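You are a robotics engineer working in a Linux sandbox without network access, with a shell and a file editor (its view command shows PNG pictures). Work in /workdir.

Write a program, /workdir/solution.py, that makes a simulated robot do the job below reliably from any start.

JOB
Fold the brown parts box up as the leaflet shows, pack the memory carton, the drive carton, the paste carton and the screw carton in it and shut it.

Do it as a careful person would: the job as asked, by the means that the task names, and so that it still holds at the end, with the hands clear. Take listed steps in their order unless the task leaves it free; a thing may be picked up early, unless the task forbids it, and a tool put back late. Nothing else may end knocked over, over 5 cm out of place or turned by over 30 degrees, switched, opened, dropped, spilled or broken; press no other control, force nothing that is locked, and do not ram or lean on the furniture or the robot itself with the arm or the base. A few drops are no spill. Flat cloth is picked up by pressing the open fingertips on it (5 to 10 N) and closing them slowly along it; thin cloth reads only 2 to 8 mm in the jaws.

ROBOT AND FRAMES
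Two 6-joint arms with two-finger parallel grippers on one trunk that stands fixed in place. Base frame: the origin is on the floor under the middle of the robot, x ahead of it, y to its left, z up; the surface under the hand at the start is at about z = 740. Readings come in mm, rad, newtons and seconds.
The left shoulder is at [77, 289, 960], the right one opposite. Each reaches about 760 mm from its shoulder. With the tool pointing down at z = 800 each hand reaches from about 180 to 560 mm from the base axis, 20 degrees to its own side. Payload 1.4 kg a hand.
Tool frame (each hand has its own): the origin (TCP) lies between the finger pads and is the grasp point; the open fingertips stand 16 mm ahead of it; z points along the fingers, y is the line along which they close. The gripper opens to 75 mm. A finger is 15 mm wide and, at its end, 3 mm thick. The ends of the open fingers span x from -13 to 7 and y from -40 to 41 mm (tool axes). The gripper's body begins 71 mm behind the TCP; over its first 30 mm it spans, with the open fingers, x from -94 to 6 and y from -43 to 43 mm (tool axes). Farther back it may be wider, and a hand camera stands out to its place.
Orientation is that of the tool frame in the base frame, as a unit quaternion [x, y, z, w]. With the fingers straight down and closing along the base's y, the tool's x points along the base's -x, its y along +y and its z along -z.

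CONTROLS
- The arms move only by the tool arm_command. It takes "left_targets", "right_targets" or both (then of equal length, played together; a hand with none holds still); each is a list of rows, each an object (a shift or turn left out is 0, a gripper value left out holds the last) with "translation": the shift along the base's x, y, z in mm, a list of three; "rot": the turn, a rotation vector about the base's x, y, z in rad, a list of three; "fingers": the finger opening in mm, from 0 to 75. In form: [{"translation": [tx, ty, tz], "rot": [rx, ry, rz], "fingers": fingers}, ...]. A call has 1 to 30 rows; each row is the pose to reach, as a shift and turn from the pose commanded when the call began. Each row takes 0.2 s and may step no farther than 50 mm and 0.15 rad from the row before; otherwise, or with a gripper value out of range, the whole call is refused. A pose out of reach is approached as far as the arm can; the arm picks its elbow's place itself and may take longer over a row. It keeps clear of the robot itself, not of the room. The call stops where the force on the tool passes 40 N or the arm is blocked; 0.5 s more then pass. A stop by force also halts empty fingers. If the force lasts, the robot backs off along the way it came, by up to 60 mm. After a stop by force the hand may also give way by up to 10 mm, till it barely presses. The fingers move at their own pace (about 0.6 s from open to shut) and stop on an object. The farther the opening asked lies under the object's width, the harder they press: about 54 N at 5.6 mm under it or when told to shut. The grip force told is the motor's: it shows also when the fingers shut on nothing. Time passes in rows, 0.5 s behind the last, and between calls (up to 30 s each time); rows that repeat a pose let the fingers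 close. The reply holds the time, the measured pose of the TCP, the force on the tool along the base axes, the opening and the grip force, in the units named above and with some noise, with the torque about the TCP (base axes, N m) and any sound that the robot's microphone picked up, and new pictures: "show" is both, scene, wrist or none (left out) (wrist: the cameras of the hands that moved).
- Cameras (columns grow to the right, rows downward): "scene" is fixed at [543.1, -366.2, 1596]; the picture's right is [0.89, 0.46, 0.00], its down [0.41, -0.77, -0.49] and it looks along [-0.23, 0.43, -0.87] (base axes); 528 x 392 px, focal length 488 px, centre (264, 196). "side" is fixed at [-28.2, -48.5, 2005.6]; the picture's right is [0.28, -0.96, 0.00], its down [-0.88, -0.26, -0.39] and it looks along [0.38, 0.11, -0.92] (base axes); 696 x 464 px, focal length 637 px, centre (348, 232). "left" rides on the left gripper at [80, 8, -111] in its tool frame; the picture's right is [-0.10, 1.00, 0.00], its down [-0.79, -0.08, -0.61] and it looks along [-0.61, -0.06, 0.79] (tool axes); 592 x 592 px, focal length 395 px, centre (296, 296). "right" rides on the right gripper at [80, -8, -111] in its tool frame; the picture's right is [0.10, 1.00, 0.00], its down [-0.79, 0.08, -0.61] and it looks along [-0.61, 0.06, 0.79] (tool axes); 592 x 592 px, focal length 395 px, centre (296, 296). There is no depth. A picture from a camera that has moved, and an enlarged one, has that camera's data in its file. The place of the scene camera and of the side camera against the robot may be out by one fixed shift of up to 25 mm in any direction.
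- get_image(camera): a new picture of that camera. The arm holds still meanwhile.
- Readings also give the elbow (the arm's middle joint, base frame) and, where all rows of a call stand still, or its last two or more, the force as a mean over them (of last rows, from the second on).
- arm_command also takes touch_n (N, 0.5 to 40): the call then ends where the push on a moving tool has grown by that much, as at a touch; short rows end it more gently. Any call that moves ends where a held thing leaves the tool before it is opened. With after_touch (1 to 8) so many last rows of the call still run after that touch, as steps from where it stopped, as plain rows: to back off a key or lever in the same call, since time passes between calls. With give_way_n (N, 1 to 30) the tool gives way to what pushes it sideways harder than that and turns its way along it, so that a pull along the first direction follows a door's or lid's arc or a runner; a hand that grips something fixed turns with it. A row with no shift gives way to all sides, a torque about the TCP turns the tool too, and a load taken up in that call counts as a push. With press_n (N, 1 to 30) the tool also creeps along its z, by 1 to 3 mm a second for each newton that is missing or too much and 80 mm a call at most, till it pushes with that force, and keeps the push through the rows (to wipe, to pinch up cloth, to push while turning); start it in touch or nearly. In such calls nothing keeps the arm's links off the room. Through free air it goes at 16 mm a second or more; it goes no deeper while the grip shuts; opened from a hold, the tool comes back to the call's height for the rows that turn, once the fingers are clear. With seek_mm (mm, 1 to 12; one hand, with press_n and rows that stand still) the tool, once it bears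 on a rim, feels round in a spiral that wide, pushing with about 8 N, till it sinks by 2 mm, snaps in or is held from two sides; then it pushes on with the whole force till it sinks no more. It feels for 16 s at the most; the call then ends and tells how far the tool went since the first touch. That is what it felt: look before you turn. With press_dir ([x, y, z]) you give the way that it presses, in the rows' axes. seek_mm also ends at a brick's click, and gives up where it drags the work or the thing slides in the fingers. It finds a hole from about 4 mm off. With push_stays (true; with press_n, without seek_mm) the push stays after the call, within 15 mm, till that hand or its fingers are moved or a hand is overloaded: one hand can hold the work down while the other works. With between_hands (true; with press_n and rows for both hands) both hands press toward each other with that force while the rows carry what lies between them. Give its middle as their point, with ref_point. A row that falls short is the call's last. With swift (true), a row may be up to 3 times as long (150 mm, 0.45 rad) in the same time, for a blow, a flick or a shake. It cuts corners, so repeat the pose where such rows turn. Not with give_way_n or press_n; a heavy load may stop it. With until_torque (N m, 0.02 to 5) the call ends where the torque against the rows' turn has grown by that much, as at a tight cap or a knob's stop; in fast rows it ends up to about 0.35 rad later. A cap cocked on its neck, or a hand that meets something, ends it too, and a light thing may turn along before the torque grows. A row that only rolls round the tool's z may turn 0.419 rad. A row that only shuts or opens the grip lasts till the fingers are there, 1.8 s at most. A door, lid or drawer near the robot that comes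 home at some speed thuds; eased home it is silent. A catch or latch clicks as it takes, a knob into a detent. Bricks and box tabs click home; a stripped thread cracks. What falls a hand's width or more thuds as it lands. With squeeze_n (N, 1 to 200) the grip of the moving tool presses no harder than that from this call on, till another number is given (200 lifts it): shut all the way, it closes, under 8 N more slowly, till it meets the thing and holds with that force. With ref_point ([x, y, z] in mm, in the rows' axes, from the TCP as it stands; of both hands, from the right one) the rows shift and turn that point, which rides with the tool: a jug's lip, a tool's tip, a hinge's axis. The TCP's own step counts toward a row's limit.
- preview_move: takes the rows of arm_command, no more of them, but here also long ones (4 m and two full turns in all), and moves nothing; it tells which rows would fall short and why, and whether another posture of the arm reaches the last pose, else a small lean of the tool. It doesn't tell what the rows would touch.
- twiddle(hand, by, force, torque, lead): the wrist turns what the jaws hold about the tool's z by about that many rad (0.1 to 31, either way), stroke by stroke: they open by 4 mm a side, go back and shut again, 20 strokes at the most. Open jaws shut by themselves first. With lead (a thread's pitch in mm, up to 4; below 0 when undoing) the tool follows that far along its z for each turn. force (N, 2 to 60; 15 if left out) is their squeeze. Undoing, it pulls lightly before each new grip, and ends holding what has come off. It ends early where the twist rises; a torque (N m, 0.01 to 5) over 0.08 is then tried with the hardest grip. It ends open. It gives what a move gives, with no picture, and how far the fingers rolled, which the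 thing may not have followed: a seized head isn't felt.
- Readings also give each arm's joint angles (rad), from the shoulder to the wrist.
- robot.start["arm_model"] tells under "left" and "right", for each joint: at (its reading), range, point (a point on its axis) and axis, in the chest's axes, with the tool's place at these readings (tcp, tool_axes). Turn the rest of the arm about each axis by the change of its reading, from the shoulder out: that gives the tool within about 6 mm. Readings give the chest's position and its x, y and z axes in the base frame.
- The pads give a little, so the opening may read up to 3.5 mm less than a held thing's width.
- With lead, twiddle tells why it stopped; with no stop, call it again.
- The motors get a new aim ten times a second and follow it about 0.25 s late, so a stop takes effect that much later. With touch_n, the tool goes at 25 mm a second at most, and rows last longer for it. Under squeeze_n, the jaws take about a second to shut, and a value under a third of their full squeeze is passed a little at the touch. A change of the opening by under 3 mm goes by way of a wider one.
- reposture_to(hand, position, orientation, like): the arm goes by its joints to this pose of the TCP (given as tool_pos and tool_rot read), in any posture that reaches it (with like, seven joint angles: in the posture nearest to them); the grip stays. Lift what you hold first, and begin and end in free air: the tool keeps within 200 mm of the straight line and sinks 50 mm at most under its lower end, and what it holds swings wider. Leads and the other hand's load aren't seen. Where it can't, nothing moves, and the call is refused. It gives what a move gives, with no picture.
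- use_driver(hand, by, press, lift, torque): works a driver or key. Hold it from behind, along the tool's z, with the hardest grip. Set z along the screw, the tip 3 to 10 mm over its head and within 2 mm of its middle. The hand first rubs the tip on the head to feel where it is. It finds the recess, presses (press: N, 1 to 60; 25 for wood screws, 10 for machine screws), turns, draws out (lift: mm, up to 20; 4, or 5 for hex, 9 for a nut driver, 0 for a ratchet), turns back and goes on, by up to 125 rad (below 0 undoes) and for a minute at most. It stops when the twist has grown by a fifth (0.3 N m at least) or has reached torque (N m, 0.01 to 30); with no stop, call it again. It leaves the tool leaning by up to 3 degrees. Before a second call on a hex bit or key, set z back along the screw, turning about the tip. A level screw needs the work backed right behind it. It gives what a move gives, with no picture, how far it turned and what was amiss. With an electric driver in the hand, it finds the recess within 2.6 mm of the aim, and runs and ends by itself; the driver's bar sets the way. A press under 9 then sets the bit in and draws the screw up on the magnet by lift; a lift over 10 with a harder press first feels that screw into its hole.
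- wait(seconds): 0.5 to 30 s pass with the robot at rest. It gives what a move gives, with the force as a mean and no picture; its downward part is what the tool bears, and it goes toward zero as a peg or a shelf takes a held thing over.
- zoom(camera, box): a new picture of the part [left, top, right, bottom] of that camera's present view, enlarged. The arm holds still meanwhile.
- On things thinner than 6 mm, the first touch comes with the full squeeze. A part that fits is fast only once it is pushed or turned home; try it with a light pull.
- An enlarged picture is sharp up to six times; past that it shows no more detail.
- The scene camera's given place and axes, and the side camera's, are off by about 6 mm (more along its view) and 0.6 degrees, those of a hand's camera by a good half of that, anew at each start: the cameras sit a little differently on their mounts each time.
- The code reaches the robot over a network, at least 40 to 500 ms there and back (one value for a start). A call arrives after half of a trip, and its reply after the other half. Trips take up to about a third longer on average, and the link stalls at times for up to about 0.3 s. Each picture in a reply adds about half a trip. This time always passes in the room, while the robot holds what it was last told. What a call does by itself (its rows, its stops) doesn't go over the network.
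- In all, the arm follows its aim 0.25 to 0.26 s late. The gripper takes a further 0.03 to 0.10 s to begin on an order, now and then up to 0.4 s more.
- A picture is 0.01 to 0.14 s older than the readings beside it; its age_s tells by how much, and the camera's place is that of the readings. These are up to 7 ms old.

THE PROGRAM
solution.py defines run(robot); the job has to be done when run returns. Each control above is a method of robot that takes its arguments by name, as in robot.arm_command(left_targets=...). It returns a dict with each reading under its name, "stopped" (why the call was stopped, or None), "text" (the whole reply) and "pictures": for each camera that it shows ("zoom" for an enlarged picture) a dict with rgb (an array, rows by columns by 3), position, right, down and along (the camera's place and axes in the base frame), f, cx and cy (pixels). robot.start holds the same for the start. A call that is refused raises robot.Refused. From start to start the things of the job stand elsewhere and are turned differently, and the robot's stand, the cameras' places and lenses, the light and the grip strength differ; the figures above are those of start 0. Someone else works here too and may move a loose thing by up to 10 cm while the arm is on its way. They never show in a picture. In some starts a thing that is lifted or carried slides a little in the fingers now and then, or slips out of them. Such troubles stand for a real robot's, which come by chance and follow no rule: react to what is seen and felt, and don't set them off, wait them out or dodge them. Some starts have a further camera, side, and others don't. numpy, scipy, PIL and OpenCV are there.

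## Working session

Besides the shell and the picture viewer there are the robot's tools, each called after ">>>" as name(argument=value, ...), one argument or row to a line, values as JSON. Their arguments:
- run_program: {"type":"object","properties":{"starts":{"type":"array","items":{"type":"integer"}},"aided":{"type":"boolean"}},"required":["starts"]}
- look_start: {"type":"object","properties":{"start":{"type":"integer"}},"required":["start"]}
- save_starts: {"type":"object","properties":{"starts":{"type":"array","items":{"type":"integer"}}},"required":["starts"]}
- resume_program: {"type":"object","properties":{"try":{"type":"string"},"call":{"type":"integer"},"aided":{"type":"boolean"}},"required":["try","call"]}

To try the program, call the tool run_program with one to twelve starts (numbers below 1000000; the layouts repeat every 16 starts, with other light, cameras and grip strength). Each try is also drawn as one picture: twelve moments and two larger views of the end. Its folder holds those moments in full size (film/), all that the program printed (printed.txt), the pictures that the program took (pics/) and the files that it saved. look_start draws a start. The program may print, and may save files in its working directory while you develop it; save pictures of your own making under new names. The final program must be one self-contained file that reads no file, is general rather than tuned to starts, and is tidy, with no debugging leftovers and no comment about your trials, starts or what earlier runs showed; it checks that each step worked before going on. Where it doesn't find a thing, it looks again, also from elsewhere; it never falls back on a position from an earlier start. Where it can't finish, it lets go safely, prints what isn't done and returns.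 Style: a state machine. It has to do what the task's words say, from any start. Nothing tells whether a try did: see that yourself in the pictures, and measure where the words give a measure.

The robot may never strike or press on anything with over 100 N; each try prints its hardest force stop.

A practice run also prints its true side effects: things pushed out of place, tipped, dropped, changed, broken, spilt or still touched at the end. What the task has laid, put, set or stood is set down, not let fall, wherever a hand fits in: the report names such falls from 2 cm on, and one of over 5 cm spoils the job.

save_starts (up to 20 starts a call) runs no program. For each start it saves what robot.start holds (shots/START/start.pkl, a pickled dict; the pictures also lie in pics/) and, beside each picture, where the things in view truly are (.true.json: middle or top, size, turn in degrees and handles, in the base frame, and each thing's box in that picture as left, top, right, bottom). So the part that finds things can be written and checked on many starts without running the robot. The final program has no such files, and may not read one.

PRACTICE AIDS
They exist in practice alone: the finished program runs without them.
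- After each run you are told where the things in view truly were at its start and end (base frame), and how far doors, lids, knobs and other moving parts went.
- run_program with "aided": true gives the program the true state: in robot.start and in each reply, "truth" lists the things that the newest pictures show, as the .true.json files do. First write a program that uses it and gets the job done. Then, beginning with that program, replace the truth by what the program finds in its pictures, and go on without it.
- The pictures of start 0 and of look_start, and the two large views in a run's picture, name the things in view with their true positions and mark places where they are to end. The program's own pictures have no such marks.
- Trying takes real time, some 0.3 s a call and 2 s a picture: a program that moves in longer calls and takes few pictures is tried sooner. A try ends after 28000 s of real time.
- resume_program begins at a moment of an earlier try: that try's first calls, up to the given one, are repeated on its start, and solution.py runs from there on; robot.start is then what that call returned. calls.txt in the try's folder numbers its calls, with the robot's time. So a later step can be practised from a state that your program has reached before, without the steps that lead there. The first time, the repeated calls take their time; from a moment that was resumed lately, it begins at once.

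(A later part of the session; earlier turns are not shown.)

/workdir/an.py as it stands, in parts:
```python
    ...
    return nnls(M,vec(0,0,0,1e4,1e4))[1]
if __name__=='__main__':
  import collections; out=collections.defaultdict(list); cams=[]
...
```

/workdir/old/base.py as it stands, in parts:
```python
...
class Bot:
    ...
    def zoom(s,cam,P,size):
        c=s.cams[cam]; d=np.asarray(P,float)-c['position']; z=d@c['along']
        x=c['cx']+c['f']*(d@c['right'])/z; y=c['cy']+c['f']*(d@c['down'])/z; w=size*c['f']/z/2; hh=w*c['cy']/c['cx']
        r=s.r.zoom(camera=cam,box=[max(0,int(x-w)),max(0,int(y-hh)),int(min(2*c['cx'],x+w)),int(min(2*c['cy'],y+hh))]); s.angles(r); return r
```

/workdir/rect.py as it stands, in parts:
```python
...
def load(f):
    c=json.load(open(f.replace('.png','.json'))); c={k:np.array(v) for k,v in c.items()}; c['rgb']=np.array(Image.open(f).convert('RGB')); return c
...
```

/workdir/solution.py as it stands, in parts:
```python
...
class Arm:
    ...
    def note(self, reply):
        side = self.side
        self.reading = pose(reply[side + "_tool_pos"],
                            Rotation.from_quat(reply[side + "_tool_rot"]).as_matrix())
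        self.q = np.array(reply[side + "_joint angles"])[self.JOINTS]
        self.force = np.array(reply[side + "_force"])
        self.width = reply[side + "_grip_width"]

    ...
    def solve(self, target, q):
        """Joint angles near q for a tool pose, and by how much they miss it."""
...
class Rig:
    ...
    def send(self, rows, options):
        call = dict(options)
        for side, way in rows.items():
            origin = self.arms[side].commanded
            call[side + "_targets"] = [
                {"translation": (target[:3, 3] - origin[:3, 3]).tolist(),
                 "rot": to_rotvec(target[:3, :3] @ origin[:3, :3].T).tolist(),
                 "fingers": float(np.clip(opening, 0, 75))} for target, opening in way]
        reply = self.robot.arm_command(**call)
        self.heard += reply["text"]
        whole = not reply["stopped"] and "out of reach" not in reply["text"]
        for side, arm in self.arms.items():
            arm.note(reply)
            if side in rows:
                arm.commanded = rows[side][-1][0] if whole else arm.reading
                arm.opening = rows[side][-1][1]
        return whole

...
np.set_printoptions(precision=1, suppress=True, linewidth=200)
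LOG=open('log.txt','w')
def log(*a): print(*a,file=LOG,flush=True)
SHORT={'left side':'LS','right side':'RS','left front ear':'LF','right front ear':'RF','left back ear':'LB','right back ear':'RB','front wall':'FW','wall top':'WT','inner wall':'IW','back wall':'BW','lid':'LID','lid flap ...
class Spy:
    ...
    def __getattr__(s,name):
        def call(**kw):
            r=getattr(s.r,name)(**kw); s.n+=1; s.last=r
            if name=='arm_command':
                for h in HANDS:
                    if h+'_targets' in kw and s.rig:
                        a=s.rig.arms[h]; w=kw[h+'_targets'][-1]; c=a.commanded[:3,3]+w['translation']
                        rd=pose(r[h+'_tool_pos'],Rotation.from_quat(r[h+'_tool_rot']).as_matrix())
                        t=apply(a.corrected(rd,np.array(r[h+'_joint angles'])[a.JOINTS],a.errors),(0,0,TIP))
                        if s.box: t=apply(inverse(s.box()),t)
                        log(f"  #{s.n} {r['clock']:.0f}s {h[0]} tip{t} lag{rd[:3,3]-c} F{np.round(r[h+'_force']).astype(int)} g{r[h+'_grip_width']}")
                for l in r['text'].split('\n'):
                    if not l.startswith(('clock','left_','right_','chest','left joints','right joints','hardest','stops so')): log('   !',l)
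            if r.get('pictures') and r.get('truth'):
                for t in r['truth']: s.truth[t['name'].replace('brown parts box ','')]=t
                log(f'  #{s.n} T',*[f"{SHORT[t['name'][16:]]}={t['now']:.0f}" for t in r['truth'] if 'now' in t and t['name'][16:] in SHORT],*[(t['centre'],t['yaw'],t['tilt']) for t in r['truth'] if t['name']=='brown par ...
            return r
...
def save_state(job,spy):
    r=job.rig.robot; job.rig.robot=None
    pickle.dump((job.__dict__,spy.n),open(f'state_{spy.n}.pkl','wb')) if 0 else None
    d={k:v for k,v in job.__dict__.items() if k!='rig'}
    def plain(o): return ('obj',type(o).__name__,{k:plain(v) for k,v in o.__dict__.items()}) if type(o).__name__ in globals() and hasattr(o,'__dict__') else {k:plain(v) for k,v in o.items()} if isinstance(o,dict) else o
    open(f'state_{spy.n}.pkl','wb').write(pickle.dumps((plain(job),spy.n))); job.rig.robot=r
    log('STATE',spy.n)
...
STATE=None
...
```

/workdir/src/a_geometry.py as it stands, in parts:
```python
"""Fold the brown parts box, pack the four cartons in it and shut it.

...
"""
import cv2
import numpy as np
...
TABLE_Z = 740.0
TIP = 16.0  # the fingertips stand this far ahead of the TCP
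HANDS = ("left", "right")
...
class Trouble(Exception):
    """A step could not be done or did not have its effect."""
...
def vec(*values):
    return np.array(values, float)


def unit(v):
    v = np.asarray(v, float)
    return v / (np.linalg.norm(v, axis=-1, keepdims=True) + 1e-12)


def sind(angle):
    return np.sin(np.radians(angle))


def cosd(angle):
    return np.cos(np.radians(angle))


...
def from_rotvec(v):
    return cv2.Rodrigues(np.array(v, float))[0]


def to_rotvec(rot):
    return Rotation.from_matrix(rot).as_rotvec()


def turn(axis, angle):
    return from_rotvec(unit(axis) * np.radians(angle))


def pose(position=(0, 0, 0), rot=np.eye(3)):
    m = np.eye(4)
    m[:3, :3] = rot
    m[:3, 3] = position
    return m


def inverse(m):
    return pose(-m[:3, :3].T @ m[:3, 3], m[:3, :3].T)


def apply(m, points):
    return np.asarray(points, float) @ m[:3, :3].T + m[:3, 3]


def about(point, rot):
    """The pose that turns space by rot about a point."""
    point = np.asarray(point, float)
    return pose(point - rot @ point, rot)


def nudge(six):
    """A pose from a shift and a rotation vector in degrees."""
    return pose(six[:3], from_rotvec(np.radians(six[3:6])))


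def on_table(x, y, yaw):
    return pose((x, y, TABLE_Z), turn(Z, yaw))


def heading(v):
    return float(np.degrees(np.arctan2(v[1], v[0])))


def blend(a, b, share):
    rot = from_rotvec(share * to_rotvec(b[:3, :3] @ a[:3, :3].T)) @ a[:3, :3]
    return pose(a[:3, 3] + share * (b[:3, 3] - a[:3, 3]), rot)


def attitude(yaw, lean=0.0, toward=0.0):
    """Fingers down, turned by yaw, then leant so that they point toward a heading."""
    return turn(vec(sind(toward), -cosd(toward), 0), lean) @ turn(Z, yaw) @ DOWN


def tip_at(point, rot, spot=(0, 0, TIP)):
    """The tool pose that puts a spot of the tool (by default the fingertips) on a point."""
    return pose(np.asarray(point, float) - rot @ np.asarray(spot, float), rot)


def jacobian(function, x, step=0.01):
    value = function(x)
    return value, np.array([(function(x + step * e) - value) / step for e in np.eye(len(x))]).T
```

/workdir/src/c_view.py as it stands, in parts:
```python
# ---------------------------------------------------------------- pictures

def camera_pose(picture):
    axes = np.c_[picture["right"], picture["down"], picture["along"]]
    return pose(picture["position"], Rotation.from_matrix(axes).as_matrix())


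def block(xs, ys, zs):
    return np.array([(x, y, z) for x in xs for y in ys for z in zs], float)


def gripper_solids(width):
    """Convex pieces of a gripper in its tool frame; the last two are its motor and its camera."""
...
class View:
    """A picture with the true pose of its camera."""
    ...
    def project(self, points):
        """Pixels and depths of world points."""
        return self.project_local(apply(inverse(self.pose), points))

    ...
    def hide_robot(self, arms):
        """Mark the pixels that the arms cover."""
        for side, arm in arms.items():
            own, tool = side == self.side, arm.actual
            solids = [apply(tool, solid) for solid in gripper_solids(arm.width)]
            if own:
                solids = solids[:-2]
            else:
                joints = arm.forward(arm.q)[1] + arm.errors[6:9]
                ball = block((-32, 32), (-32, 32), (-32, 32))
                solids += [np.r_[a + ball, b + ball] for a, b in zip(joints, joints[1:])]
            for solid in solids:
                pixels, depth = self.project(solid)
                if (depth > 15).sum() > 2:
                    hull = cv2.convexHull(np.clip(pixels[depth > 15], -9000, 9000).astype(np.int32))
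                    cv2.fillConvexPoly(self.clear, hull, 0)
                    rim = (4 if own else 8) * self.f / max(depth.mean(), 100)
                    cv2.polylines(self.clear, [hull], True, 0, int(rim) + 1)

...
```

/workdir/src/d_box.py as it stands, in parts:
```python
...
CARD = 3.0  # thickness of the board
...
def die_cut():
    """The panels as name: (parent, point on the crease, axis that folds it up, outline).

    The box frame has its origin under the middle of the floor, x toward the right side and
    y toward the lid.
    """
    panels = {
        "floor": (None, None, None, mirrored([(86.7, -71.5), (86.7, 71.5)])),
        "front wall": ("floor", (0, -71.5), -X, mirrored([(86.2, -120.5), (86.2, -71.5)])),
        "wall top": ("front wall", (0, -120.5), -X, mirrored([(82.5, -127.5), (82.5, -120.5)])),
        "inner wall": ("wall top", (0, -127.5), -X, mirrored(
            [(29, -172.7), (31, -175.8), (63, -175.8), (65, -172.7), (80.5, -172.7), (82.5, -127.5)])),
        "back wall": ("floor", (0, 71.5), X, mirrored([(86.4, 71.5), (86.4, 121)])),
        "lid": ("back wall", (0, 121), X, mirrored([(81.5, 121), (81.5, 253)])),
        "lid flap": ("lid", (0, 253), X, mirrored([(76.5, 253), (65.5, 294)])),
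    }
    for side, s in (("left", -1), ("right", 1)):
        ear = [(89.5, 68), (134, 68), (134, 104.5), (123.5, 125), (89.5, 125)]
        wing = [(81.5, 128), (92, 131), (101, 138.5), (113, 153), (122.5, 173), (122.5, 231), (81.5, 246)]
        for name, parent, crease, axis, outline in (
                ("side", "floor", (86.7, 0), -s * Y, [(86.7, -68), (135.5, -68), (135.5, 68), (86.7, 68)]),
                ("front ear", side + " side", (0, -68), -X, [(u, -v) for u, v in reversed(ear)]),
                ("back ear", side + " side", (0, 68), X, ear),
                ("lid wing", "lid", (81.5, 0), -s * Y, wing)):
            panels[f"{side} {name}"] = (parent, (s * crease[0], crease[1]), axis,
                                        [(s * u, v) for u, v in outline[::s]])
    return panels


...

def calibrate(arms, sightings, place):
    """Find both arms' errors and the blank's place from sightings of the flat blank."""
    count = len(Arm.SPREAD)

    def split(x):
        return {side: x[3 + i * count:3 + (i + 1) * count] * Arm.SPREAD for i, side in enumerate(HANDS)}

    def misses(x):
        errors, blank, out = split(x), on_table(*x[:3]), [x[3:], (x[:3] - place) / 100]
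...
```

View /workdir/pics/m.png

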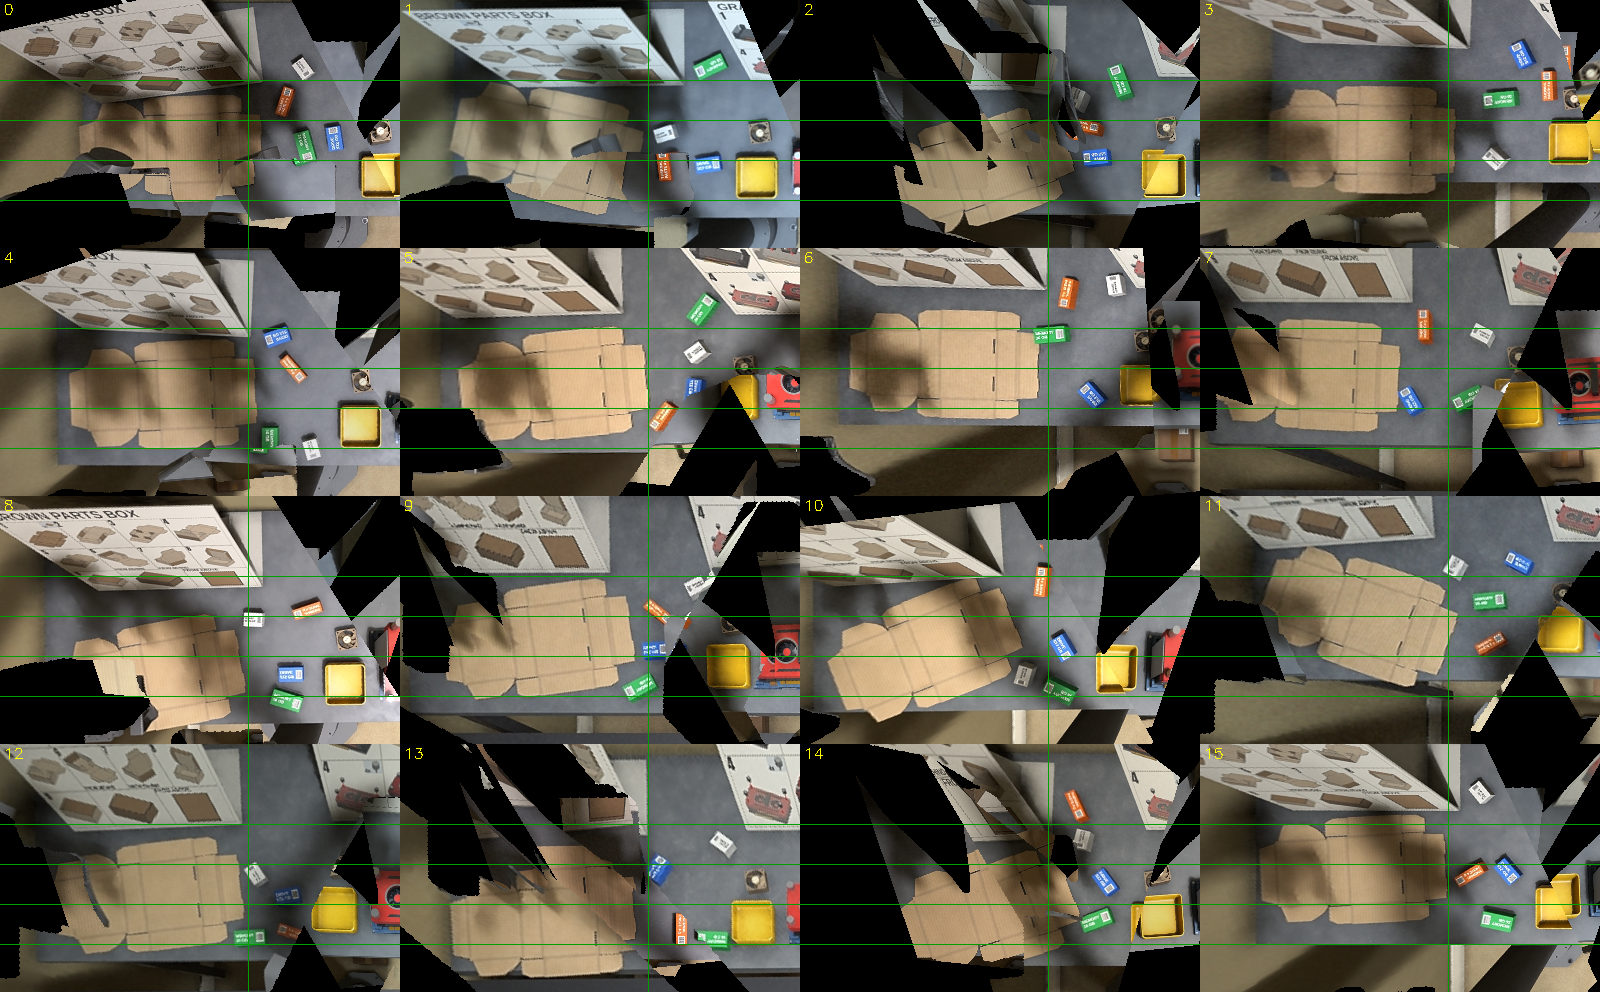

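```bash
cd /workdir && cp -r src old/src1 && cat > src/b_arm.py <<'EOF'
# ---------------------------------------------------------------- arms

class Arm:
    """Kinematics of one arm, and how its true pose differs from the one that it reads."""

    JOINTS = [0, 1, 3, 4, 5, 6]
    # Spread of the errors: joint offsets, base shift, camera mount, sag under the arm's weight.
    SPREAD = vec(0.7, 0.7, 0.7, 3, 3, 3, 20, 20, 12, 2, 2, 3.5, 0.4, 0.4, 0.4, 0.5, 0.5, 0.5)
    STIFFNESS = vec(350, 400, 330, 13, 13.5, 9)  # of the joints, N m / rad
    SHOULDER, UPPER, FORE, CRANK, WRIST = 20.0, 264.0, 252.3, 0.2402, 73.9
    HAND = vec(44.0, 0.0, 166.3)  # the TCP as seen from the middle of the wrist

    def __init__(self, side, start):
        model = start["arm_model"][side]
        points = np.array(model["point"]) + start["chest position"]
        self.side = side
        self.base = np.round(vec(*points[0, :2], points[1, 2]))
        self.limits = np.array(model["range"])[self.JOINTS]
        self.errors = np.zeros(len(self.SPREAD))
        self.note(start)
        self.home = self.commanded = self.reading
        self.opening = self.width
        self.doubt = 0.0  # how little the commanded pose is known, after a call was cut short
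        self.mount = inverse(self.reading) @ camera_pose(start["pictures"][side])

    def note(self, reply):
        side = self.side
        self.reading = pose(reply[side + "_tool_pos"],
                            Rotation.from_quat(reply[side + "_tool_rot"]).as_matrix())
        self.force = np.array(reply[side + "_force"])
        self.width = reply[side + "_grip_width"]

    def skeleton(self, q):
        """The places of shoulder, elbow, wrist pitch and wrist, and the tool's pose."""
        out = vec(math.cos(q[0]), -math.sin(q[0]), 0)
        across = vec(-out[1], out[0], 0)
        pitch = q[1] + q[2] + q[3]
        points = [self.base + self.SHOULDER * out]
        for length, angle in ((self.UPPER, q[1]), (self.FORE, q[1] + q[2] - self.CRANK), (self.WRIST, pitch)):
            link = math.sin(angle) * out + math.cos(angle) * Z
            points.append(points[-1] + length * link)
        x = math.cos(pitch) * out - math.sin(pitch) * Z
        y = math.sin(q[4]) * across + math.cos(q[4]) * link
        z = math.sin(q[4]) * link - math.cos(q[4]) * across
        rot = np.array([math.cos(q[5]) * x - math.sin(q[5]) * y, math.sin(q[5]) * x + math.cos(q[5]) * y, z]).T
        return np.array(points), pose(points[-1] + rot @ self.HAND, rot)

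    def forward(self, q):
        return self.skeleton(q)[1]

    def joints(self, tool):
        """Joint angles for a tool pose; beyond its reach the arm is stretched out."""
        x, _, z = tool[:3, :3].T
        wrist = apply(tool, -self.HAND) - self.base
        out = unit(wrist * (1, 1, 0))
        pitch = math.atan2(z @ out, z[2]) % (2 * np.pi)
        ahead = wrist @ out - self.SHOULDER - self.WRIST * math.sin(pitch)
        up = wrist[2] - self.WRIST * math.cos(pitch)
        bend = (ahead ** 2 + up ** 2 - self.UPPER ** 2 - self.FORE ** 2) / (2 * self.UPPER * self.FORE)
        bend = math.acos(max(-1.0, min(1.0, bend)))
        lift = math.atan2(ahead, up) - math.atan2(self.FORE * math.sin(bend),
                                                  self.UPPER + self.FORE * math.cos(bend))
        unrolled = math.cos(pitch) * out - math.sin(pitch) * Z
        return vec(-math.atan2(out[1], out[0]), lift, bend + self.CRANK, pitch - lift - bend - self.CRANK,
                   math.acos(max(-1.0, min(1.0, z[0] * out[1] - z[1] * out[0]))),
                   math.atan2(tool[:3, 1] @ unrolled, x @ unrolled))

    def offsets(self, q, errors):
        hand = (self.WRIST + 36 * math.sin(q[4])) * math.sin(q[1] + q[2] + q[3])
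        fore = hand + self.FORE * math.sin(q[1] + q[2] - self.CRANK)
        levers = vec((fore + self.UPPER * math.sin(q[1])) / 400, fore / 300, hand / 150)
        return np.radians(errors[:6] + vec(0, *(errors[15:18] * levers), 0, 0))

    def true_pose(self, q, errors=None):
        """Where the tool truly is when the joints read q."""
        errors = self.errors if errors is None else errors
        return pose(errors[6:9]) @ self.forward(q + self.offsets(q, errors))

    def joints_for(self, target):
        """The joint readings that put the tool at a true pose."""
        q = self.joints(pose(-self.errors[6:9]) @ target)
        return q - self.offsets(q - np.radians(self.errors[:6]), self.errors)

    def room(self, target):
        """How far the joints stay from their ends at a true pose; below 0 it is out of reach."""
        read = self.joints_for(target)
        both = np.array([read, read + self.offsets(read, self.errors)])
        return min((both - self.limits[:, 0]).min(), (self.limits[:, 1] - both).min(), both[:, 2].min() - 0.42)

    def slopes(self, q, spot):
        """How a spot of the tool moves with each joint."""
        return jacobian(lambda angles: apply(self.forward(angles), spot), q, 1e-4)[1]

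    def pushing(self, target, force, spot=FINGERTIPS):
        """The pose to ask for so that a spot of the tool, held up at target, pushes with a force."""
        q = self.joints_for(target)
        give = np.asarray(force, float) @ self.slopes(q, spot) / 1000 / self.STIFFNESS
        return target @ inverse(self.forward(q)) @ self.forward(q + give)

    @property
    def actual(self):
        return self.true_pose(self.joints(self.reading))

    @property
    def aim(self):
        return self.true_pose(self.joints(self.commanded))


class Rig:
    """Moves the hands through true poses and takes the pictures."""

    def __init__(self, robot):
        self.robot = robot
        self.arms = {side: Arm(side, robot.start) for side in HANDS}
        self.scene = robot.start["pictures"]["scene"]
        self.scene_fix = np.eye(4)
        self.heard = ""

    def rows(self, ways, step, swing):
        """Cut ways into rows of (pose as read, opening). A waypoint is a pose, an opening or both."""
        arms = self.arms
        now = {side: (arms[side].aim, arms[side].opening) for side in ways}
        rows = {side: [] for side in ways}
        for index in range(max(map(len, ways.values()))):
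            goals, count = {}, 1
            for side, way in ways.items():
                target, opening = now[side]
                point = way[index] if index < len(way) else ()
                for item in point if isinstance(point, tuple) else (point,):
                    if np.ndim(item):
                        target = item
                    else:
                        opening = float(item)
                goals[side] = target, opening
                change = inverse(now[side][0]) @ target
                count = max(count, np.linalg.norm(change[:3, 3]) / step, angle_of(change) / swing)
            count = math.ceil(count - 1e-6)
            for side, (target, opening) in goals.items():
                for k in range(1, count + 1):
                    between = blend(now[side][0], target, k / count)
                    if arms[side].room(between) < min(0.0, arms[side].room(now[side][0]) - 1e-3):
                        raise Trouble(f"the {side} hand can't reach {np.round(target[:3, 3])}")
                    rows[side].append((arms[side].forward(arms[side].joints_for(between)), opening))
            now = goals
        return rows

    def move(self, ways, step=35.0, swing=7.5, rest=0, **options):
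        """Play the hands' ways together. Returns whether they ran to their ends."""
        rows = self.rows(ways, step, swing)
        rows = {side: way + way[-1:] * rest for side, way in rows.items()}
        for first in range(0, len(next(iter(rows.values()))), 30):
            if not self.send({side: way[first:first + 30] for side, way in rows.items()}, options):
                return False
        return True

    def send(self, rows, options):
        call = dict(options)
        for side, way in rows.items():
            origin = self.arms[side].commanded
            call[side + "_targets"] = [
                {"translation": (target[:3, 3] - origin[:3, 3]).tolist(),
                 "rot": to_rotvec(target[:3, :3] @ origin[:3, :3].T).tolist(),
                 "fingers": float(np.clip(opening, 0, 75))} for target, opening in way]
        reply = self.robot.arm_command(**call)
        self.heard += reply["text"]
        whole = not reply["stopped"] and "out of reach" not in reply["text"]
        for side, arm in self.arms.items():
            arm.note(reply)
            if side in rows:
                arm.commanded, arm.opening = rows[side][-1]
                if not whole:
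                    arm.commanded, arm.doubt = arm.reading, 1.0
        return whole

    def swing_way(self, side, begin, end):
        """Poses from one to another with the joints turning evenly, the tips no lower than the ends."""
        arm = self.arms[side]
        first, last = arm.joints_for(begin), arm.joints_for(end)
        lowest = min(apply(begin, FINGERTIPS)[2], apply(end, FINGERTIPS)[2])
        for count in range(1, 90):
            way = [arm.true_pose(q) for q in np.linspace(first, last, count + 1)]
            changes = [inverse(a) @ b for a, b in zip(way, way[1:])]
            if all(np.linalg.norm(c[:3, 3]) < 33 and angle_of(c) < 7.4 for c in changes):
                break
        raised = [pose(Z * max(0.0, lowest - apply(p, FINGERTIPS)[2])) @ p for p in way]
        return [a if arm.room(a) >= 0 else b for a, b in zip(raised, way)][1:]

    def travel(self, side, target, opening=None, height=75.0):
        """Rise to a height over the table, cross over and come down to a pose in free air."""
        arm = self.arms[side]

        def above(low):
            high = pose(Z * max(0.0, TABLE_Z + height - apply(low, FINGERTIPS)[2])) @ low
            outward = np.cross(high[:3, 3] - arm.base, Z)
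            for lean in range(0, 40, 3):
                leant = about(apply(high, FINGERTIPS), turn(outward, lean)) @ high
                if arm.room(leant) >= min(0.05, arm.room(low)):
                    return leant
            return high

        begin, end = above(arm.aim), above(target)
        opening = arm.opening if opening is None else opening
        way = [begin] + [(p, opening) for p in self.swing_way(side, begin, end)] + [target]
        if not self.move({side: way}):
            raise Trouble(f"the {side} hand was stopped on its way")
        if arm.doubt > 0.2:
            arm.commanded = blend(arm.commanded, arm.reading, arm.doubt)
            arm.doubt /= 1 + arm.doubt

    def hand_view(self, side):
        arm = self.arms[side]
        picture = self.robot.get_image(camera=side)["pictures"][side]
        arm.reading = camera_pose(picture) @ inverse(arm.mount)
        view = View(picture, arm.actual @ arm.mount @ nudge(arm.errors[9:15]), side)
        view.hide_robot(self.arms)
        return view

    def scene_view(self, centre=None, size=None):
        """The scene camera's picture, or an enlarged part of it, size wide around a point."""
        where = camera_pose(self.scene) @ self.scene_fix
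        if centre is None:
            picture = self.robot.get_image(camera="scene")["pictures"]["scene"]
        else:
            whole = vec(*self.scene["rgb"].shape[1::-1])
            pixel, depth = View(self.scene, where).project(centre)
            half = whole / 2 * min(1.0, size * self.scene["f"] / depth / whole[1])
            pixel = np.clip(pixel, half, whole - half)
            box = [int(round(v)) for v in (*(pixel - half), *(pixel + half))]
            picture = self.robot.zoom(camera="scene", box=box)["pictures"]["zoom"]
        view = View(picture, where)
        view.hide_robot(self.arms)
        return view


EOF
python3 - <<'EOF'
s=open('src/a_geometry.py').read()
s=s.replace('import cv2','import math\n\nimport cv2').replace('HANDS =','FINGERTIPS = (0.0, 0.0, TIP)\nHANDS =').replace('spot=(0, 0, TIP)','spot=FINGERTIPS')
s=s.replace('def turn(axis','''def angle_of(m):
    return math.degrees(math.acos(max(-1.0, min(1.0, (np.trace(m[:3, :3]) - 1) / 2))))


def turn(axis''')
open('src/a_geometry.py','w').write(s)
s=open('src/c_view.py').read()
s=s.replace("joints = arm.forward(arm.q)[1] + arm.errors[6:9]","joints = arm.skeleton(arm.joints(tool))[0]")
open('src/c_view.py','w').write(s)
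s=open('src/d_box.py').read()
s=s[:s.index('def calibrate')]+'''def calibrate(arms, sightings, touches, place):
    """Find both arms' errors and the flat blank's place from sightings of it and touches on it."""
    count = len(Arm.SPREAD)

    def split(x):
        return {side: x[3 + i * count:3 + (i + 1) * count] * Arm.SPREAD for i, side in enumerate(HANDS)}

    def misses(x):
        errors, blank, out = split(x), on_table(*x[:3]), [x[3:], (x[:3] - place) / 100]
        for side, arm in arms.items():
            out.append((arm.true_pose(arm.joints(arm.home), errors[side]) - arm.home)[:3, 3] / 5)
        for side, q in touches:
            out.append([(lowest_tip(arms[side].true_pose(q, errors[side])) - TABLE_Z - CARD) / 0.5])
        for side, q, seen, weight in sightings:
            arm, error = arms[side], errors[side]
            gap = inverse(arm.true_pose(q, error) @ arm.mount @ nudge(error[9:15])) @ blank @ inverse(seen)
            out.append(weight @ np.r_[gap[:3, 3], np.degrees(cv2.Rodrigues(gap[:3, :3])[0].ravel())])
        return np.concatenate(out)

    x = np.concatenate([place] + [arms[side].errors / Arm.SPREAD for side in HANDS])
    first = len(x) + 6 + len(touches)
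    for tolerance in (100, 10, 4, 4):
        miss, slope = jacobian(misses, x)
        size = np.linalg.norm(miss[first:].reshape(-1, 6), axis=1)
        weighted = slope.T * np.r_[np.ones(first), np.repeat(1 / (1 + (size / tolerance) ** 2), 6)]
        x = x - np.linalg.solve(weighted @ slope, weighted @ miss)
    for side, errors in split(x).items():
        arms[side].errors = errors
    return x[:3], np.r_[size, miss[first - len(touches):first] / 2]


'''
open('src/d_box.py','w').write(s)
s=open('src/a_geometry.py').read()
s=s.replace('def jacobian','''def lowest_tip(tool, width=0.0):
    """The height of the lowest corner of the fingers' ends."""
    return apply(tool, block((-4, 4), (-width / 2 - 3, width / 2 + 3), (TIP,)))[:, 2].min()


def block(xs, ys, zs):
    return np.array([(x, y, z) for x in xs for y in ys for z in zs], float)


def jacobian''')
open('src/a_geometry.py','w').write(s)
s=open('src/c_view.py').read()
s=s.replace('''def block(xs, ys, zs):
    return np.array([(x, y, z) for x in xs for y in ys for z in zs], float)


''','')
open('src/c_view.py','w').write(s)
EOF
cat > src/dev.py <<'EOF'
# ---- development helpers
import pickle, base64, traceback, time
from scipy.optimize import nnls
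np.set_printoptions(precision=1, suppress=True, linewidth=200)
LOG=open('log.txt','w')
def log(*a): print(*a,file=LOG,flush=True)
SHORT={'left side':'LS','right side':'RS','left front ear':'LF','right front ear':'RF','left back ear':'LB','right back ear':'RB','front wall':'FW','wall top':'WT','inner wall':'IW','back wall':'BW','lid':'LID','lid flap':'FL','left lid wing':'LW','right lid wing':'RW'}
def _cyl(a,b,r):
    z=unit(b-a);x=unit(np.cross(z,[.3,.5,.8]));y=np.cross(z,x);t=np.arange(10)*36
    c=r*(cosd(t)[:,None]*x+sind(t)[:,None]*y); return np.r_[a+c,b+c]
def _solids(a,q,w):
    P,T=a.skeleton(q); g=gripper_solids(w); n=vec(math.sin(q[0]),math.cos(q[0]),0); d=unit(P[3]-P[2]); x5=-np.cross(n,d); p5=P[3]+39.5*x5
    return {'f1':apply(T,np.concatenate(g[:4])),'f2':apply(T,np.concatenate(g[4:8])),'body':apply(T,g[9]),
     'mot':_cyl(apply(T,(-44.5,0,-82)),apply(T,(-44.5,0,-190)),29),'j5':_cyl(p5-5*x5,p5+55*x5,32),'j4':_cyl(P[2]-35*n,P[2]+35*n,31),
     'br':np.r_[_cyl(p5-5*x5,p5+20*x5,30),_cyl(P[2]-30*n,P[2]+30*n,25)],'fore':_cyl(P[1],P[2],36),'cam':_cyl(apply(T,(-15,0,-112)),apply(T,(95,0,-118)),12)}
def _dist(A,B):
    M=np.r_[np.c_[A.T,-B.T],[np.r_[np.ones(len(A)),np.zeros(len(B))]*1e4],[np.r_[np.zeros(len(A)),np.ones(len(B))]*1e4]]; c=A.mean(0); M[:3,:len(A)]-=c[:,None]; M[:3,len(A):]+=c[:,None]
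    return nnls(M,vec(0,0,0,1e4,1e4))[1]
def _gap(SA,SB):
    c=sorted((np.linalg.norm(A[:,None]-B[None],axis=2).min()-(100 if 'fore' in (a,b) else 0),a,b) for a,A in SA.items() for b,B in SB.items())[:24]
    return min((round(_dist(SA[a],SB[b])),a,b) for _,a,b in c)
def _felt(a,cmd,rd):
    q=a.joints(rd); w=1/vec(1,1.2,1,.1,.1,.05)
    return np.linalg.lstsq(a.slopes(q,FINGERTIPS).T/1000*w[:,None],(a.joints(cmd)-q)*a.STIFFNESS*w*vec(1,1,1,1,1,1),rcond=None)[0]
def _i(v): return '('+','.join(f'{x:.0f}' for x in v)+')'
def _f(v): return '('+','.join(f'{x:.1f}' for x in v)+')'
class Spy:
    def __init__(s,robot): s.r=robot; s.start=robot.start; s.Refused=robot.Refused; s.n=0; s.truth={}; s.rig=None; s.box=None; s.quiet=False
    def __getattr__(s,name):
        def call(**kw):
            r=getattr(s.r,name)(**kw); s.n+=1; s.last=r
            if name=='arm_command':
                for h in HANDS:
                    if h+'_targets' in kw and s.rig and not s.quiet:
                        a=s.rig.arms[h]; w=kw[h+'_targets'][-1]; c=pose(a.commanded[:3,3]+w['translation'],from_rotvec(w['rot'])@a.commanded[:3,:3])
                        rd=pose(r[h+'_tool_pos'],Rotation.from_quat(r[h+'_tool_rot']).as_matrix())
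                        t=apply(a.true_pose(a.joints(rd)),(0,0,TIP))
                        if s.box: t=apply(inverse(s.box()),t)
                        log(f" #{s.n} {r['clock']:.0f}s {h[0]} tip{_f(t)} lag{_i(rd[:3,3]-c[:3,3])} F{_i(r[h+'_force'])} g{r[h+'_grip_width']}")
                for l in r['text'].split('\n'):
                    if not l.startswith(('clock','left_','right_','chest','left joints','right joints','hardest','stops so')): log(f'   !#{s.n}',l[:170])
            if r.get('pictures') and r.get('truth'):
                for t in r['truth']: s.truth[t['name'].replace('brown parts box ','')]=t
                now={t['name'][16:]:t['now'] for t in r['truth'] if 'now' in t}
                if not s.quiet: log(f' #{s.n} T',*[f"{v}={now[k]:.0f}" for k,v in SHORT.items() if abs(now.get(k,0))>0.7],*[_i(t['centre']+[t['yaw'],t['tilt']]) for t in r['truth'] if t['name']=='brown parts box'])
            return r
        return call
    def peek(s,cam,c,P,size):
        d=np.asarray(P,float)-c['position']; z=d@c['along']
        x=c['cx']+c['f']*(d@c['right'])/z; y=c['cy']+c['f']*(d@c['down'])/z; w=size*c['f']/z/2; hh=w*c['cy']/c['cx']
        r=s.zoom(camera=cam,box=[max(0,int(x-w)),max(0,int(y-hh)),int(min(2*c['cx'],x+w)),int(min(2*c['cy'],y+hh))])
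        cv2.imwrite(f'p{s.n:03d}.jpg',r['pictures']['zoom']['rgb'][...,::-1]); return r
def save_state(job,spy):
    r=job.rig.robot; job.rig.robot=None
    def plain(o): return ('obj',type(o).__name__,{k:plain(v) for k,v in o.__dict__.items() if not callable(v)}) if type(o).__name__ in globals() and hasattr(o,'__dict__') else {k:plain(v) for k,v in o.items()} if isinstance(o,dict) else [plain(v) for v in o] if isinstance(o,list) else ('zeros',o.shape) if isinstance(o,np.ndarray) and o.ndim==3 and o.size>1e5 else o
    import zlib
    open(f'state_{spy.n}.pkl','wb').write(zlib.compress(pickle.dumps((plain(job),spy.n)))); job.rig.robot=r
    log('STATE',spy.n)
def load_state(spy):
    def build(o):
        if isinstance(o,tuple) and len(o)==3 and isinstance(o[0],str) and o[0]=='obj':
            x=object.__new__(globals()[o[1]]); x.__dict__.update({k:build(v) for k,v in o[2].items()}); return x
        if isinstance(o,tuple) and len(o)==2 and isinstance(o[0],str) and o[0]=='zeros': return np.zeros(o[1],np.uint8)
        return {k:build(v) for k,v in o.items()} if isinstance(o,dict) else [build(v) for v in o] if isinstance(o,list) else o
    import zlib
    d,spy.n=pickle.loads(zlib.decompress(base64.b64decode(STATE))); job=build(d); job.rig.robot=spy; spy.rig=job.rig
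    return job
EOF
cat > lib.py <<'EOF'
import glob,pickle
for _f_ in sorted(glob.glob('/workdir/src/[a-z]_*.py'))+['/workdir/src/dev.py']: exec(compile(open(_f_).read().replace("open('log.txt','w')","__import__('sys').stdout"),_f_,'exec'))
def start(i): return pickle.load(open(f'/workdir/shots/{i}/start.pkl','rb'))
EOF
python3 - <<'EOF'
from lib import *
np.set_printoptions(precision=4)
for i in (0,3,7):
  s=start(i)
  for h in HANDS:
    a=Arm(h,s); q=np.array(s[h+'_joint angles'])[a.JOINTS]; print(a.base,a.joints(a.reading)-q, np.abs(a.forward(a.joints(a.reading))-a.reading).max())
a=Arm('left',start(4))
for h,c,rd,q,F,M in pickle.load(open('runs/016_start4/d.pkl','rb'))[::4]: print(a.joints(rd)-q)
print(a.limits.T)
for i in range(16): s=start(i); print(i,{k:np.round(v['position']).tolist() for k,v in s['pictures'].items() if k in('scene','side')})
EOF
```

```text
[ 60. 300. 960.] [-0.0017 -0.001   0.0005 -0.0011 -0.0001 -0.0017] 8.526512829121202e-13
[  60. -300.  960.] [-0.6013 -0.0004  0.0011 -0.0017  0.0094 -0.5923] 1.0231815394945443e-12
[ 60. 300. 960.] [ 0.0002 -0.0007  0.002  -0.0018 -0.     -0.0008] 7.389644451905042e-13
[  60. -300.  960.] [-0.5136 -0.0008  0.0001 -0.0011  0.0116 -0.5016] 9.663381206337363e-13
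[ 60. 300. 960.] [-0.0006  0.0002  0.0007 -0.0006 -0.0006 -0.0006] 1.0231815394945443e-12
[  60. -300.  960.] [ 0.7366 -0.0011  0.0007 -0.0009 -0.0174  0.7256] 1.0231815394945443e-12
[-0.0001  0.0006 -0.0001 -0.0004  0.     -0.0004]
[-0.0008 -0.0005  0.0012 -0.0014  0.0002 -0.0004]
[-0.0008 -0.0012  0.0004 -0.0003 -0.0002 -0.001 ]
[ 0.0001  0.0001  0.0012 -0.0026  0.0005 -0.0013]
[ 0.0005  0.0004 -0.0002  0.0003 -0.0007  0.0002]
[[-2.5831 -1.5359  0.0349 -1.5359  0.0349 -2.0595]
 [ 3.0194  2.0595  3.0543  1.5359  3.1067  2.0595]]
0 {'scene': [543.0, -366.0, 1596.0], 'side': [-28.0, -48.0, 2006.0]}
1 {'scene': [607.0, -603.0, 1833.0], 'side': [176.0, 237.0, 1735.0]}
2 {'scene': [171.0, -543.0, 1338.0], 'side': [196.0, -75.0, 1686.0]}
3 {'scene': [597.0, -638.0, 1323.0], 'side': [303.0, 186.0, 1738.0]}
4 {'scene': [601.0, -320.0, 1547.0], 'side': [-98.0, -930.0, 1162.0]}
5 {'scene': [407.0, -936.0, 1828.0], 'side': [49.0, -816.0, 1215.0]}
6 {'scene': [492.0, -686.0, 1520.0], 'side': [-290.0, -794.0, 2189.0]}
7 {'scene': [9.0, -424.0, 1638.0], 'side': [9.0, 118.0, 2176.0]}
8 {'scene': [603.0, -302.0, 1554.0], 'side': [-58.0, 340.0, 2003.0]}
9 {'scene': [-164.0, -578.0, 1896.0], 'side': [135.0, 53.0, 1816.0]}
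10 {'scene': [646.0, -369.0, 1331.0], 'side': [188.0, 15.0, 1657.0]}
11 {'scene': [190.0, -578.0, 1668.0], 'side': [692.0, 152.0, 1852.0]}
12 {'scene': [123.0, -468.0, 1654.0], 'side': [568.0, 63.0, 1820.0]}
13 {'scene': [-413.0, -840.0, 1935.0], 'side': [-100.0, 99.0, 2028.0]}
14 {'scene': [282.0, -512.0, 1411.0], 'side': [115.0, 63.0, 1665.0]}
15 {'scene': [670.0, -496.0, 1378.0], 'side': [87.0, -855.0, 1359.0]}
```

```bash
cd /workdir && cat > srch.py <<'EOF'
from lib import *
import itertools,sys
st=start(4); A={h:Arm(h,st) for h in HANDS}
def across(out,cam,along,inward=0):
    # closing axis along 'out'; cam=+1: camera to the left of out ; along: lean so tips point toward camera side (+)
    o=vec(cosd(out),sind(out),0); l=np.cross(Z,o)*cam
    return turn(np.cross(Z,o),inward)@attitude(heading(-l),along,heading(l))
def foldq(arm,B,c,out,w,R,top=170):
    o=vec(cosd(out),sind(out),0); Q=[];room=9
    spot=(0,np.sign((R@Y)@o)*(w+2)/2,TIP)
    for a in (0,45,90,130,top):
        r=w-10*min(1,a/90); t=-o*sind(a)+Z*cosd(a); F=4*t if a>50 else -5*o
        T=B@tip_at(c+r*(o*cosd(a)+Z*sind(a)),R,spot); P=arm.pushing(T,B[:3,:3]@F,spot)
        room=min(room,arm.room(T),arm.room(P)); Q.append(_solids(arm,arm.joints(P),50))
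    return room,Q
def holdq(arm,B,p,R,f=22):
    T=B@tip_at(p,R); P=arm.pushing(T,(0,0,-f)); S=_solids(arm,arm.joints(T),0)
    low=min(v[:,2].min() for k,v in S.items() if k not in('f1','f2'))-740
    return min(arm.room(T),arm.room(P)),[S,_solids(arm,arm.joints(P),0)],low
def gap(Q1,Q2): return min(_gap(a,b) for a in Q1 for b in Q2)
if __name__=='__main__':
  for yaw in (-10,0,10):
    Bs=[on_table(x,150,yaw) for x in (370,435)]
    for name,c,out in (('LS',vec(-86.7,30,0),180),('RS',vec(86.7,30,0),0)):
        print(yaw,name,[(cam,al,[round(foldq(A['left'],B,c,out,49,across(out,cam,al,3))[0],2) for B in Bs]) for cam in(-1,1) for al in(-30,-15,0,15,30) if min(foldq(A['left'],B,c,out,49,across(out,cam,al,3))[0] for B in Bs)>0].__repr__().replace('np.float64',''))
    for name,c,out in (('IW',vec(0,-127,0),-90),('FW',vec(0,-45,20),-90)):
        print(yaw,name,[(cam,al,[round(foldq(A['right'],B,c,out,49,across(out,cam,al,3),130)[0],2) for B in Bs]) for cam in(-1,1) for al in(-45,-30,-15,0,15,30) if min(foldq(A['right'],B,c,out,49,across(out,cam,al,3),130)[0] for B in Bs)>0].__repr__().replace('np.float64',''))
    print('hold',[(le,to,[round(float(holdq(A['right'],B,(0,-40,3),attitude(to,le,to))[0]),2) for B in Bs]) for le in (20,30,40) for to in (50,80)])
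EOF
python3 srch.py
```

```text
Traceback (most recent call last):
  File "/workdir/srch.py", line 25, in <module>
    print(yaw,name,[(cam,al,[round(foldq(A['left'],B,c,out,49,across(out,cam,al,3))[0],2) for B in Bs]) for cam in(-1,1) for al in(-30,-15,0,15,30) if min(foldq(A['left'],B,c,out,49,across(out,cam,al,3))[0] for B in Bs)>0].__repr__().replace('np.float64',''))
                                                                                                                                                       ~~~^^^^^^^^^^^^^^^^^^^^^^^^^^^^^^^^^^^^^^^^^^^^^^^^^^^^^^^^^^^^^^^^^
  File "/workdir/srch.py", line 25, in <genexpr>
    print(yaw,name,[(cam,al,[round(foldq(A['left'],B,c,out,49,across(out,cam,al,3))[0],2) for B in Bs]) for cam in(-1,1) for al in(-30,-15,0,15,30) if min(foldq(A['left'],B,c,out,49,across(out,cam,al,3))[0] for B in Bs)>0].__repr__().replace('np.float64',''))
                                                                                                                                                           ~~~~~^^^^^^^^^^^^^^^^^^^^^^^^^^^^^^^^^^^^^^^^^^^
  File "/workdir/srch.py", line 14, in foldq
    room=min(room,arm.room(T),arm.room(P)); Q.append(_solids(arm,arm.joints(P),50))
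                                                     ^^^^^^^
NameError: name '_solids' is not defined
```

```bash
cd /workdir && echo "__all__=[k for k in globals() if not k.startswith('__')]" >> lib.py && python3 srch.py
```

```text
-10 LS [(-1, -30, [(0.42), (0.46)]), (-1, -15, [(0.45), (0.61)]), (-1, 0, [(0.54), (0.74)]), (-1, 15, [(0.69), (0.82)]), (-1, 30, [(0.74), (0.67)]), (1, -15, [(0.14), (0.25)]), (1, 0, [(0.37), (0.43)]), (1, 15, [(0.44), (0.59)]), (1, 30, [(0.52), (0.73)])]
-10 RS [(-1, -15, [(0.3), (0.14)]), (-1, 0, [(0.43), (0.23)]), (-1, 15, [(0.55), (0.25)]), (-1, 30, [(0.55), (0.17)]), (1, -30, [(0.52), (0.24)]), (1, -15, [(0.54), (0.24)]), (1, 0, [(0.48), (0.15)])]
-10 IW [(-1, -45, [(0.81), (0.86)]), (-1, -30, [(0.92), (0.88)]), (-1, -15, [(0.78), (0.56)])]
-10 FW [(-1, -45, [(0.64), (0.37)]), (1, 30, [(0.2), (0.06)])]
hold [(20, 50, [0.87, 0.5]), (20, 80, [0.86, 0.46]), (30, 50, [1.17, 0.9]), (30, 80, [1.16, 0.85]), (40, 50, [1.21, 1.14]), (40, 80, [1.22, 1.12])]
0 LS [(-1, -30, [(0.33), (0.6)]), (-1, -15, [(0.44), (0.69)]), (-1, 0, [(0.6), (0.83)]), (-1, 15, [(0.8), (0.74)]), (-1, 30, [(0.61), (0.51)]), (1, 0, [(0.08), (0.18)]), (1, 15, [(0.3), (0.34)]), (1, 30, [(0.35), (0.5)])]
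0 RS [(-1, -15, [(0.13), (0.16)]), (-1, 0, [(0.27), (0.3)]), (-1, 15, [(0.4), (0.41)]), (-1, 30, [(0.51), (0.48)]), (1, -30, [(0.67), (0.46)]), (1, -15, [(0.61), (0.36)]), (1, 0, [(0.5), (0.19)])]
0 IW [(-1, -45, [(0.9), (0.96)]), (-1, -30, [(1.11), (0.91)]), (-1, -15, [(0.8), (0.49)])]
0 FW [(-1, -45, [(0.86), (0.65)]), (-1, -30, [(0.59), (0.13)])]
hold [(20, 50, [0.85, 0.45]), (20, 80, [0.81, 0.35]), (30, 50, [1.16, 0.87]), (30, 80, [1.09, 0.75]), (40, 50, [1.21, 1.13]), (40, 80, [1.19, 1.02])]
10 LS [(-1, -30, [(0.28), (0.54)]), (-1, -15, [(0.46), (0.7)]), (-1, 0, [(0.68), (0.89)]), (-1, 15, [(0.75), (0.65)]), (-1, 30, [(0.5), (0.37)]), (1, 30, [(0.17), (0.2)])]
10 RS [(-1, 0, [(0.1), (0.14)]), (-1, 15, [(0.22), (0.24)]), (-1, 30, [(0.33), (0.32)]), (1, -30, [(0.82), (0.64)]), (1, -15, [(0.69), (0.48)]), (1, 0, [(0.53), (0.25)])]
10 IW [(-1, -45, [(0.91), (1.1)]), (-1, -30, [(1.16), (0.91)]), (-1, -15, [(0.8), (0.37)])]
10 FW [(-1, -45, [(0.96), (0.83)]), (-1, -30, [(0.71), (0.34)])]
hold [(20, 50, [0.81, 0.37]), (20, 80, [0.73, 0.16]), (30, 50, [1.12, 0.81]), (30, 80, [1.0, 0.6]), (40, 50, [1.24, 1.1]), (40, 80, [1.07, 0.86])]
```

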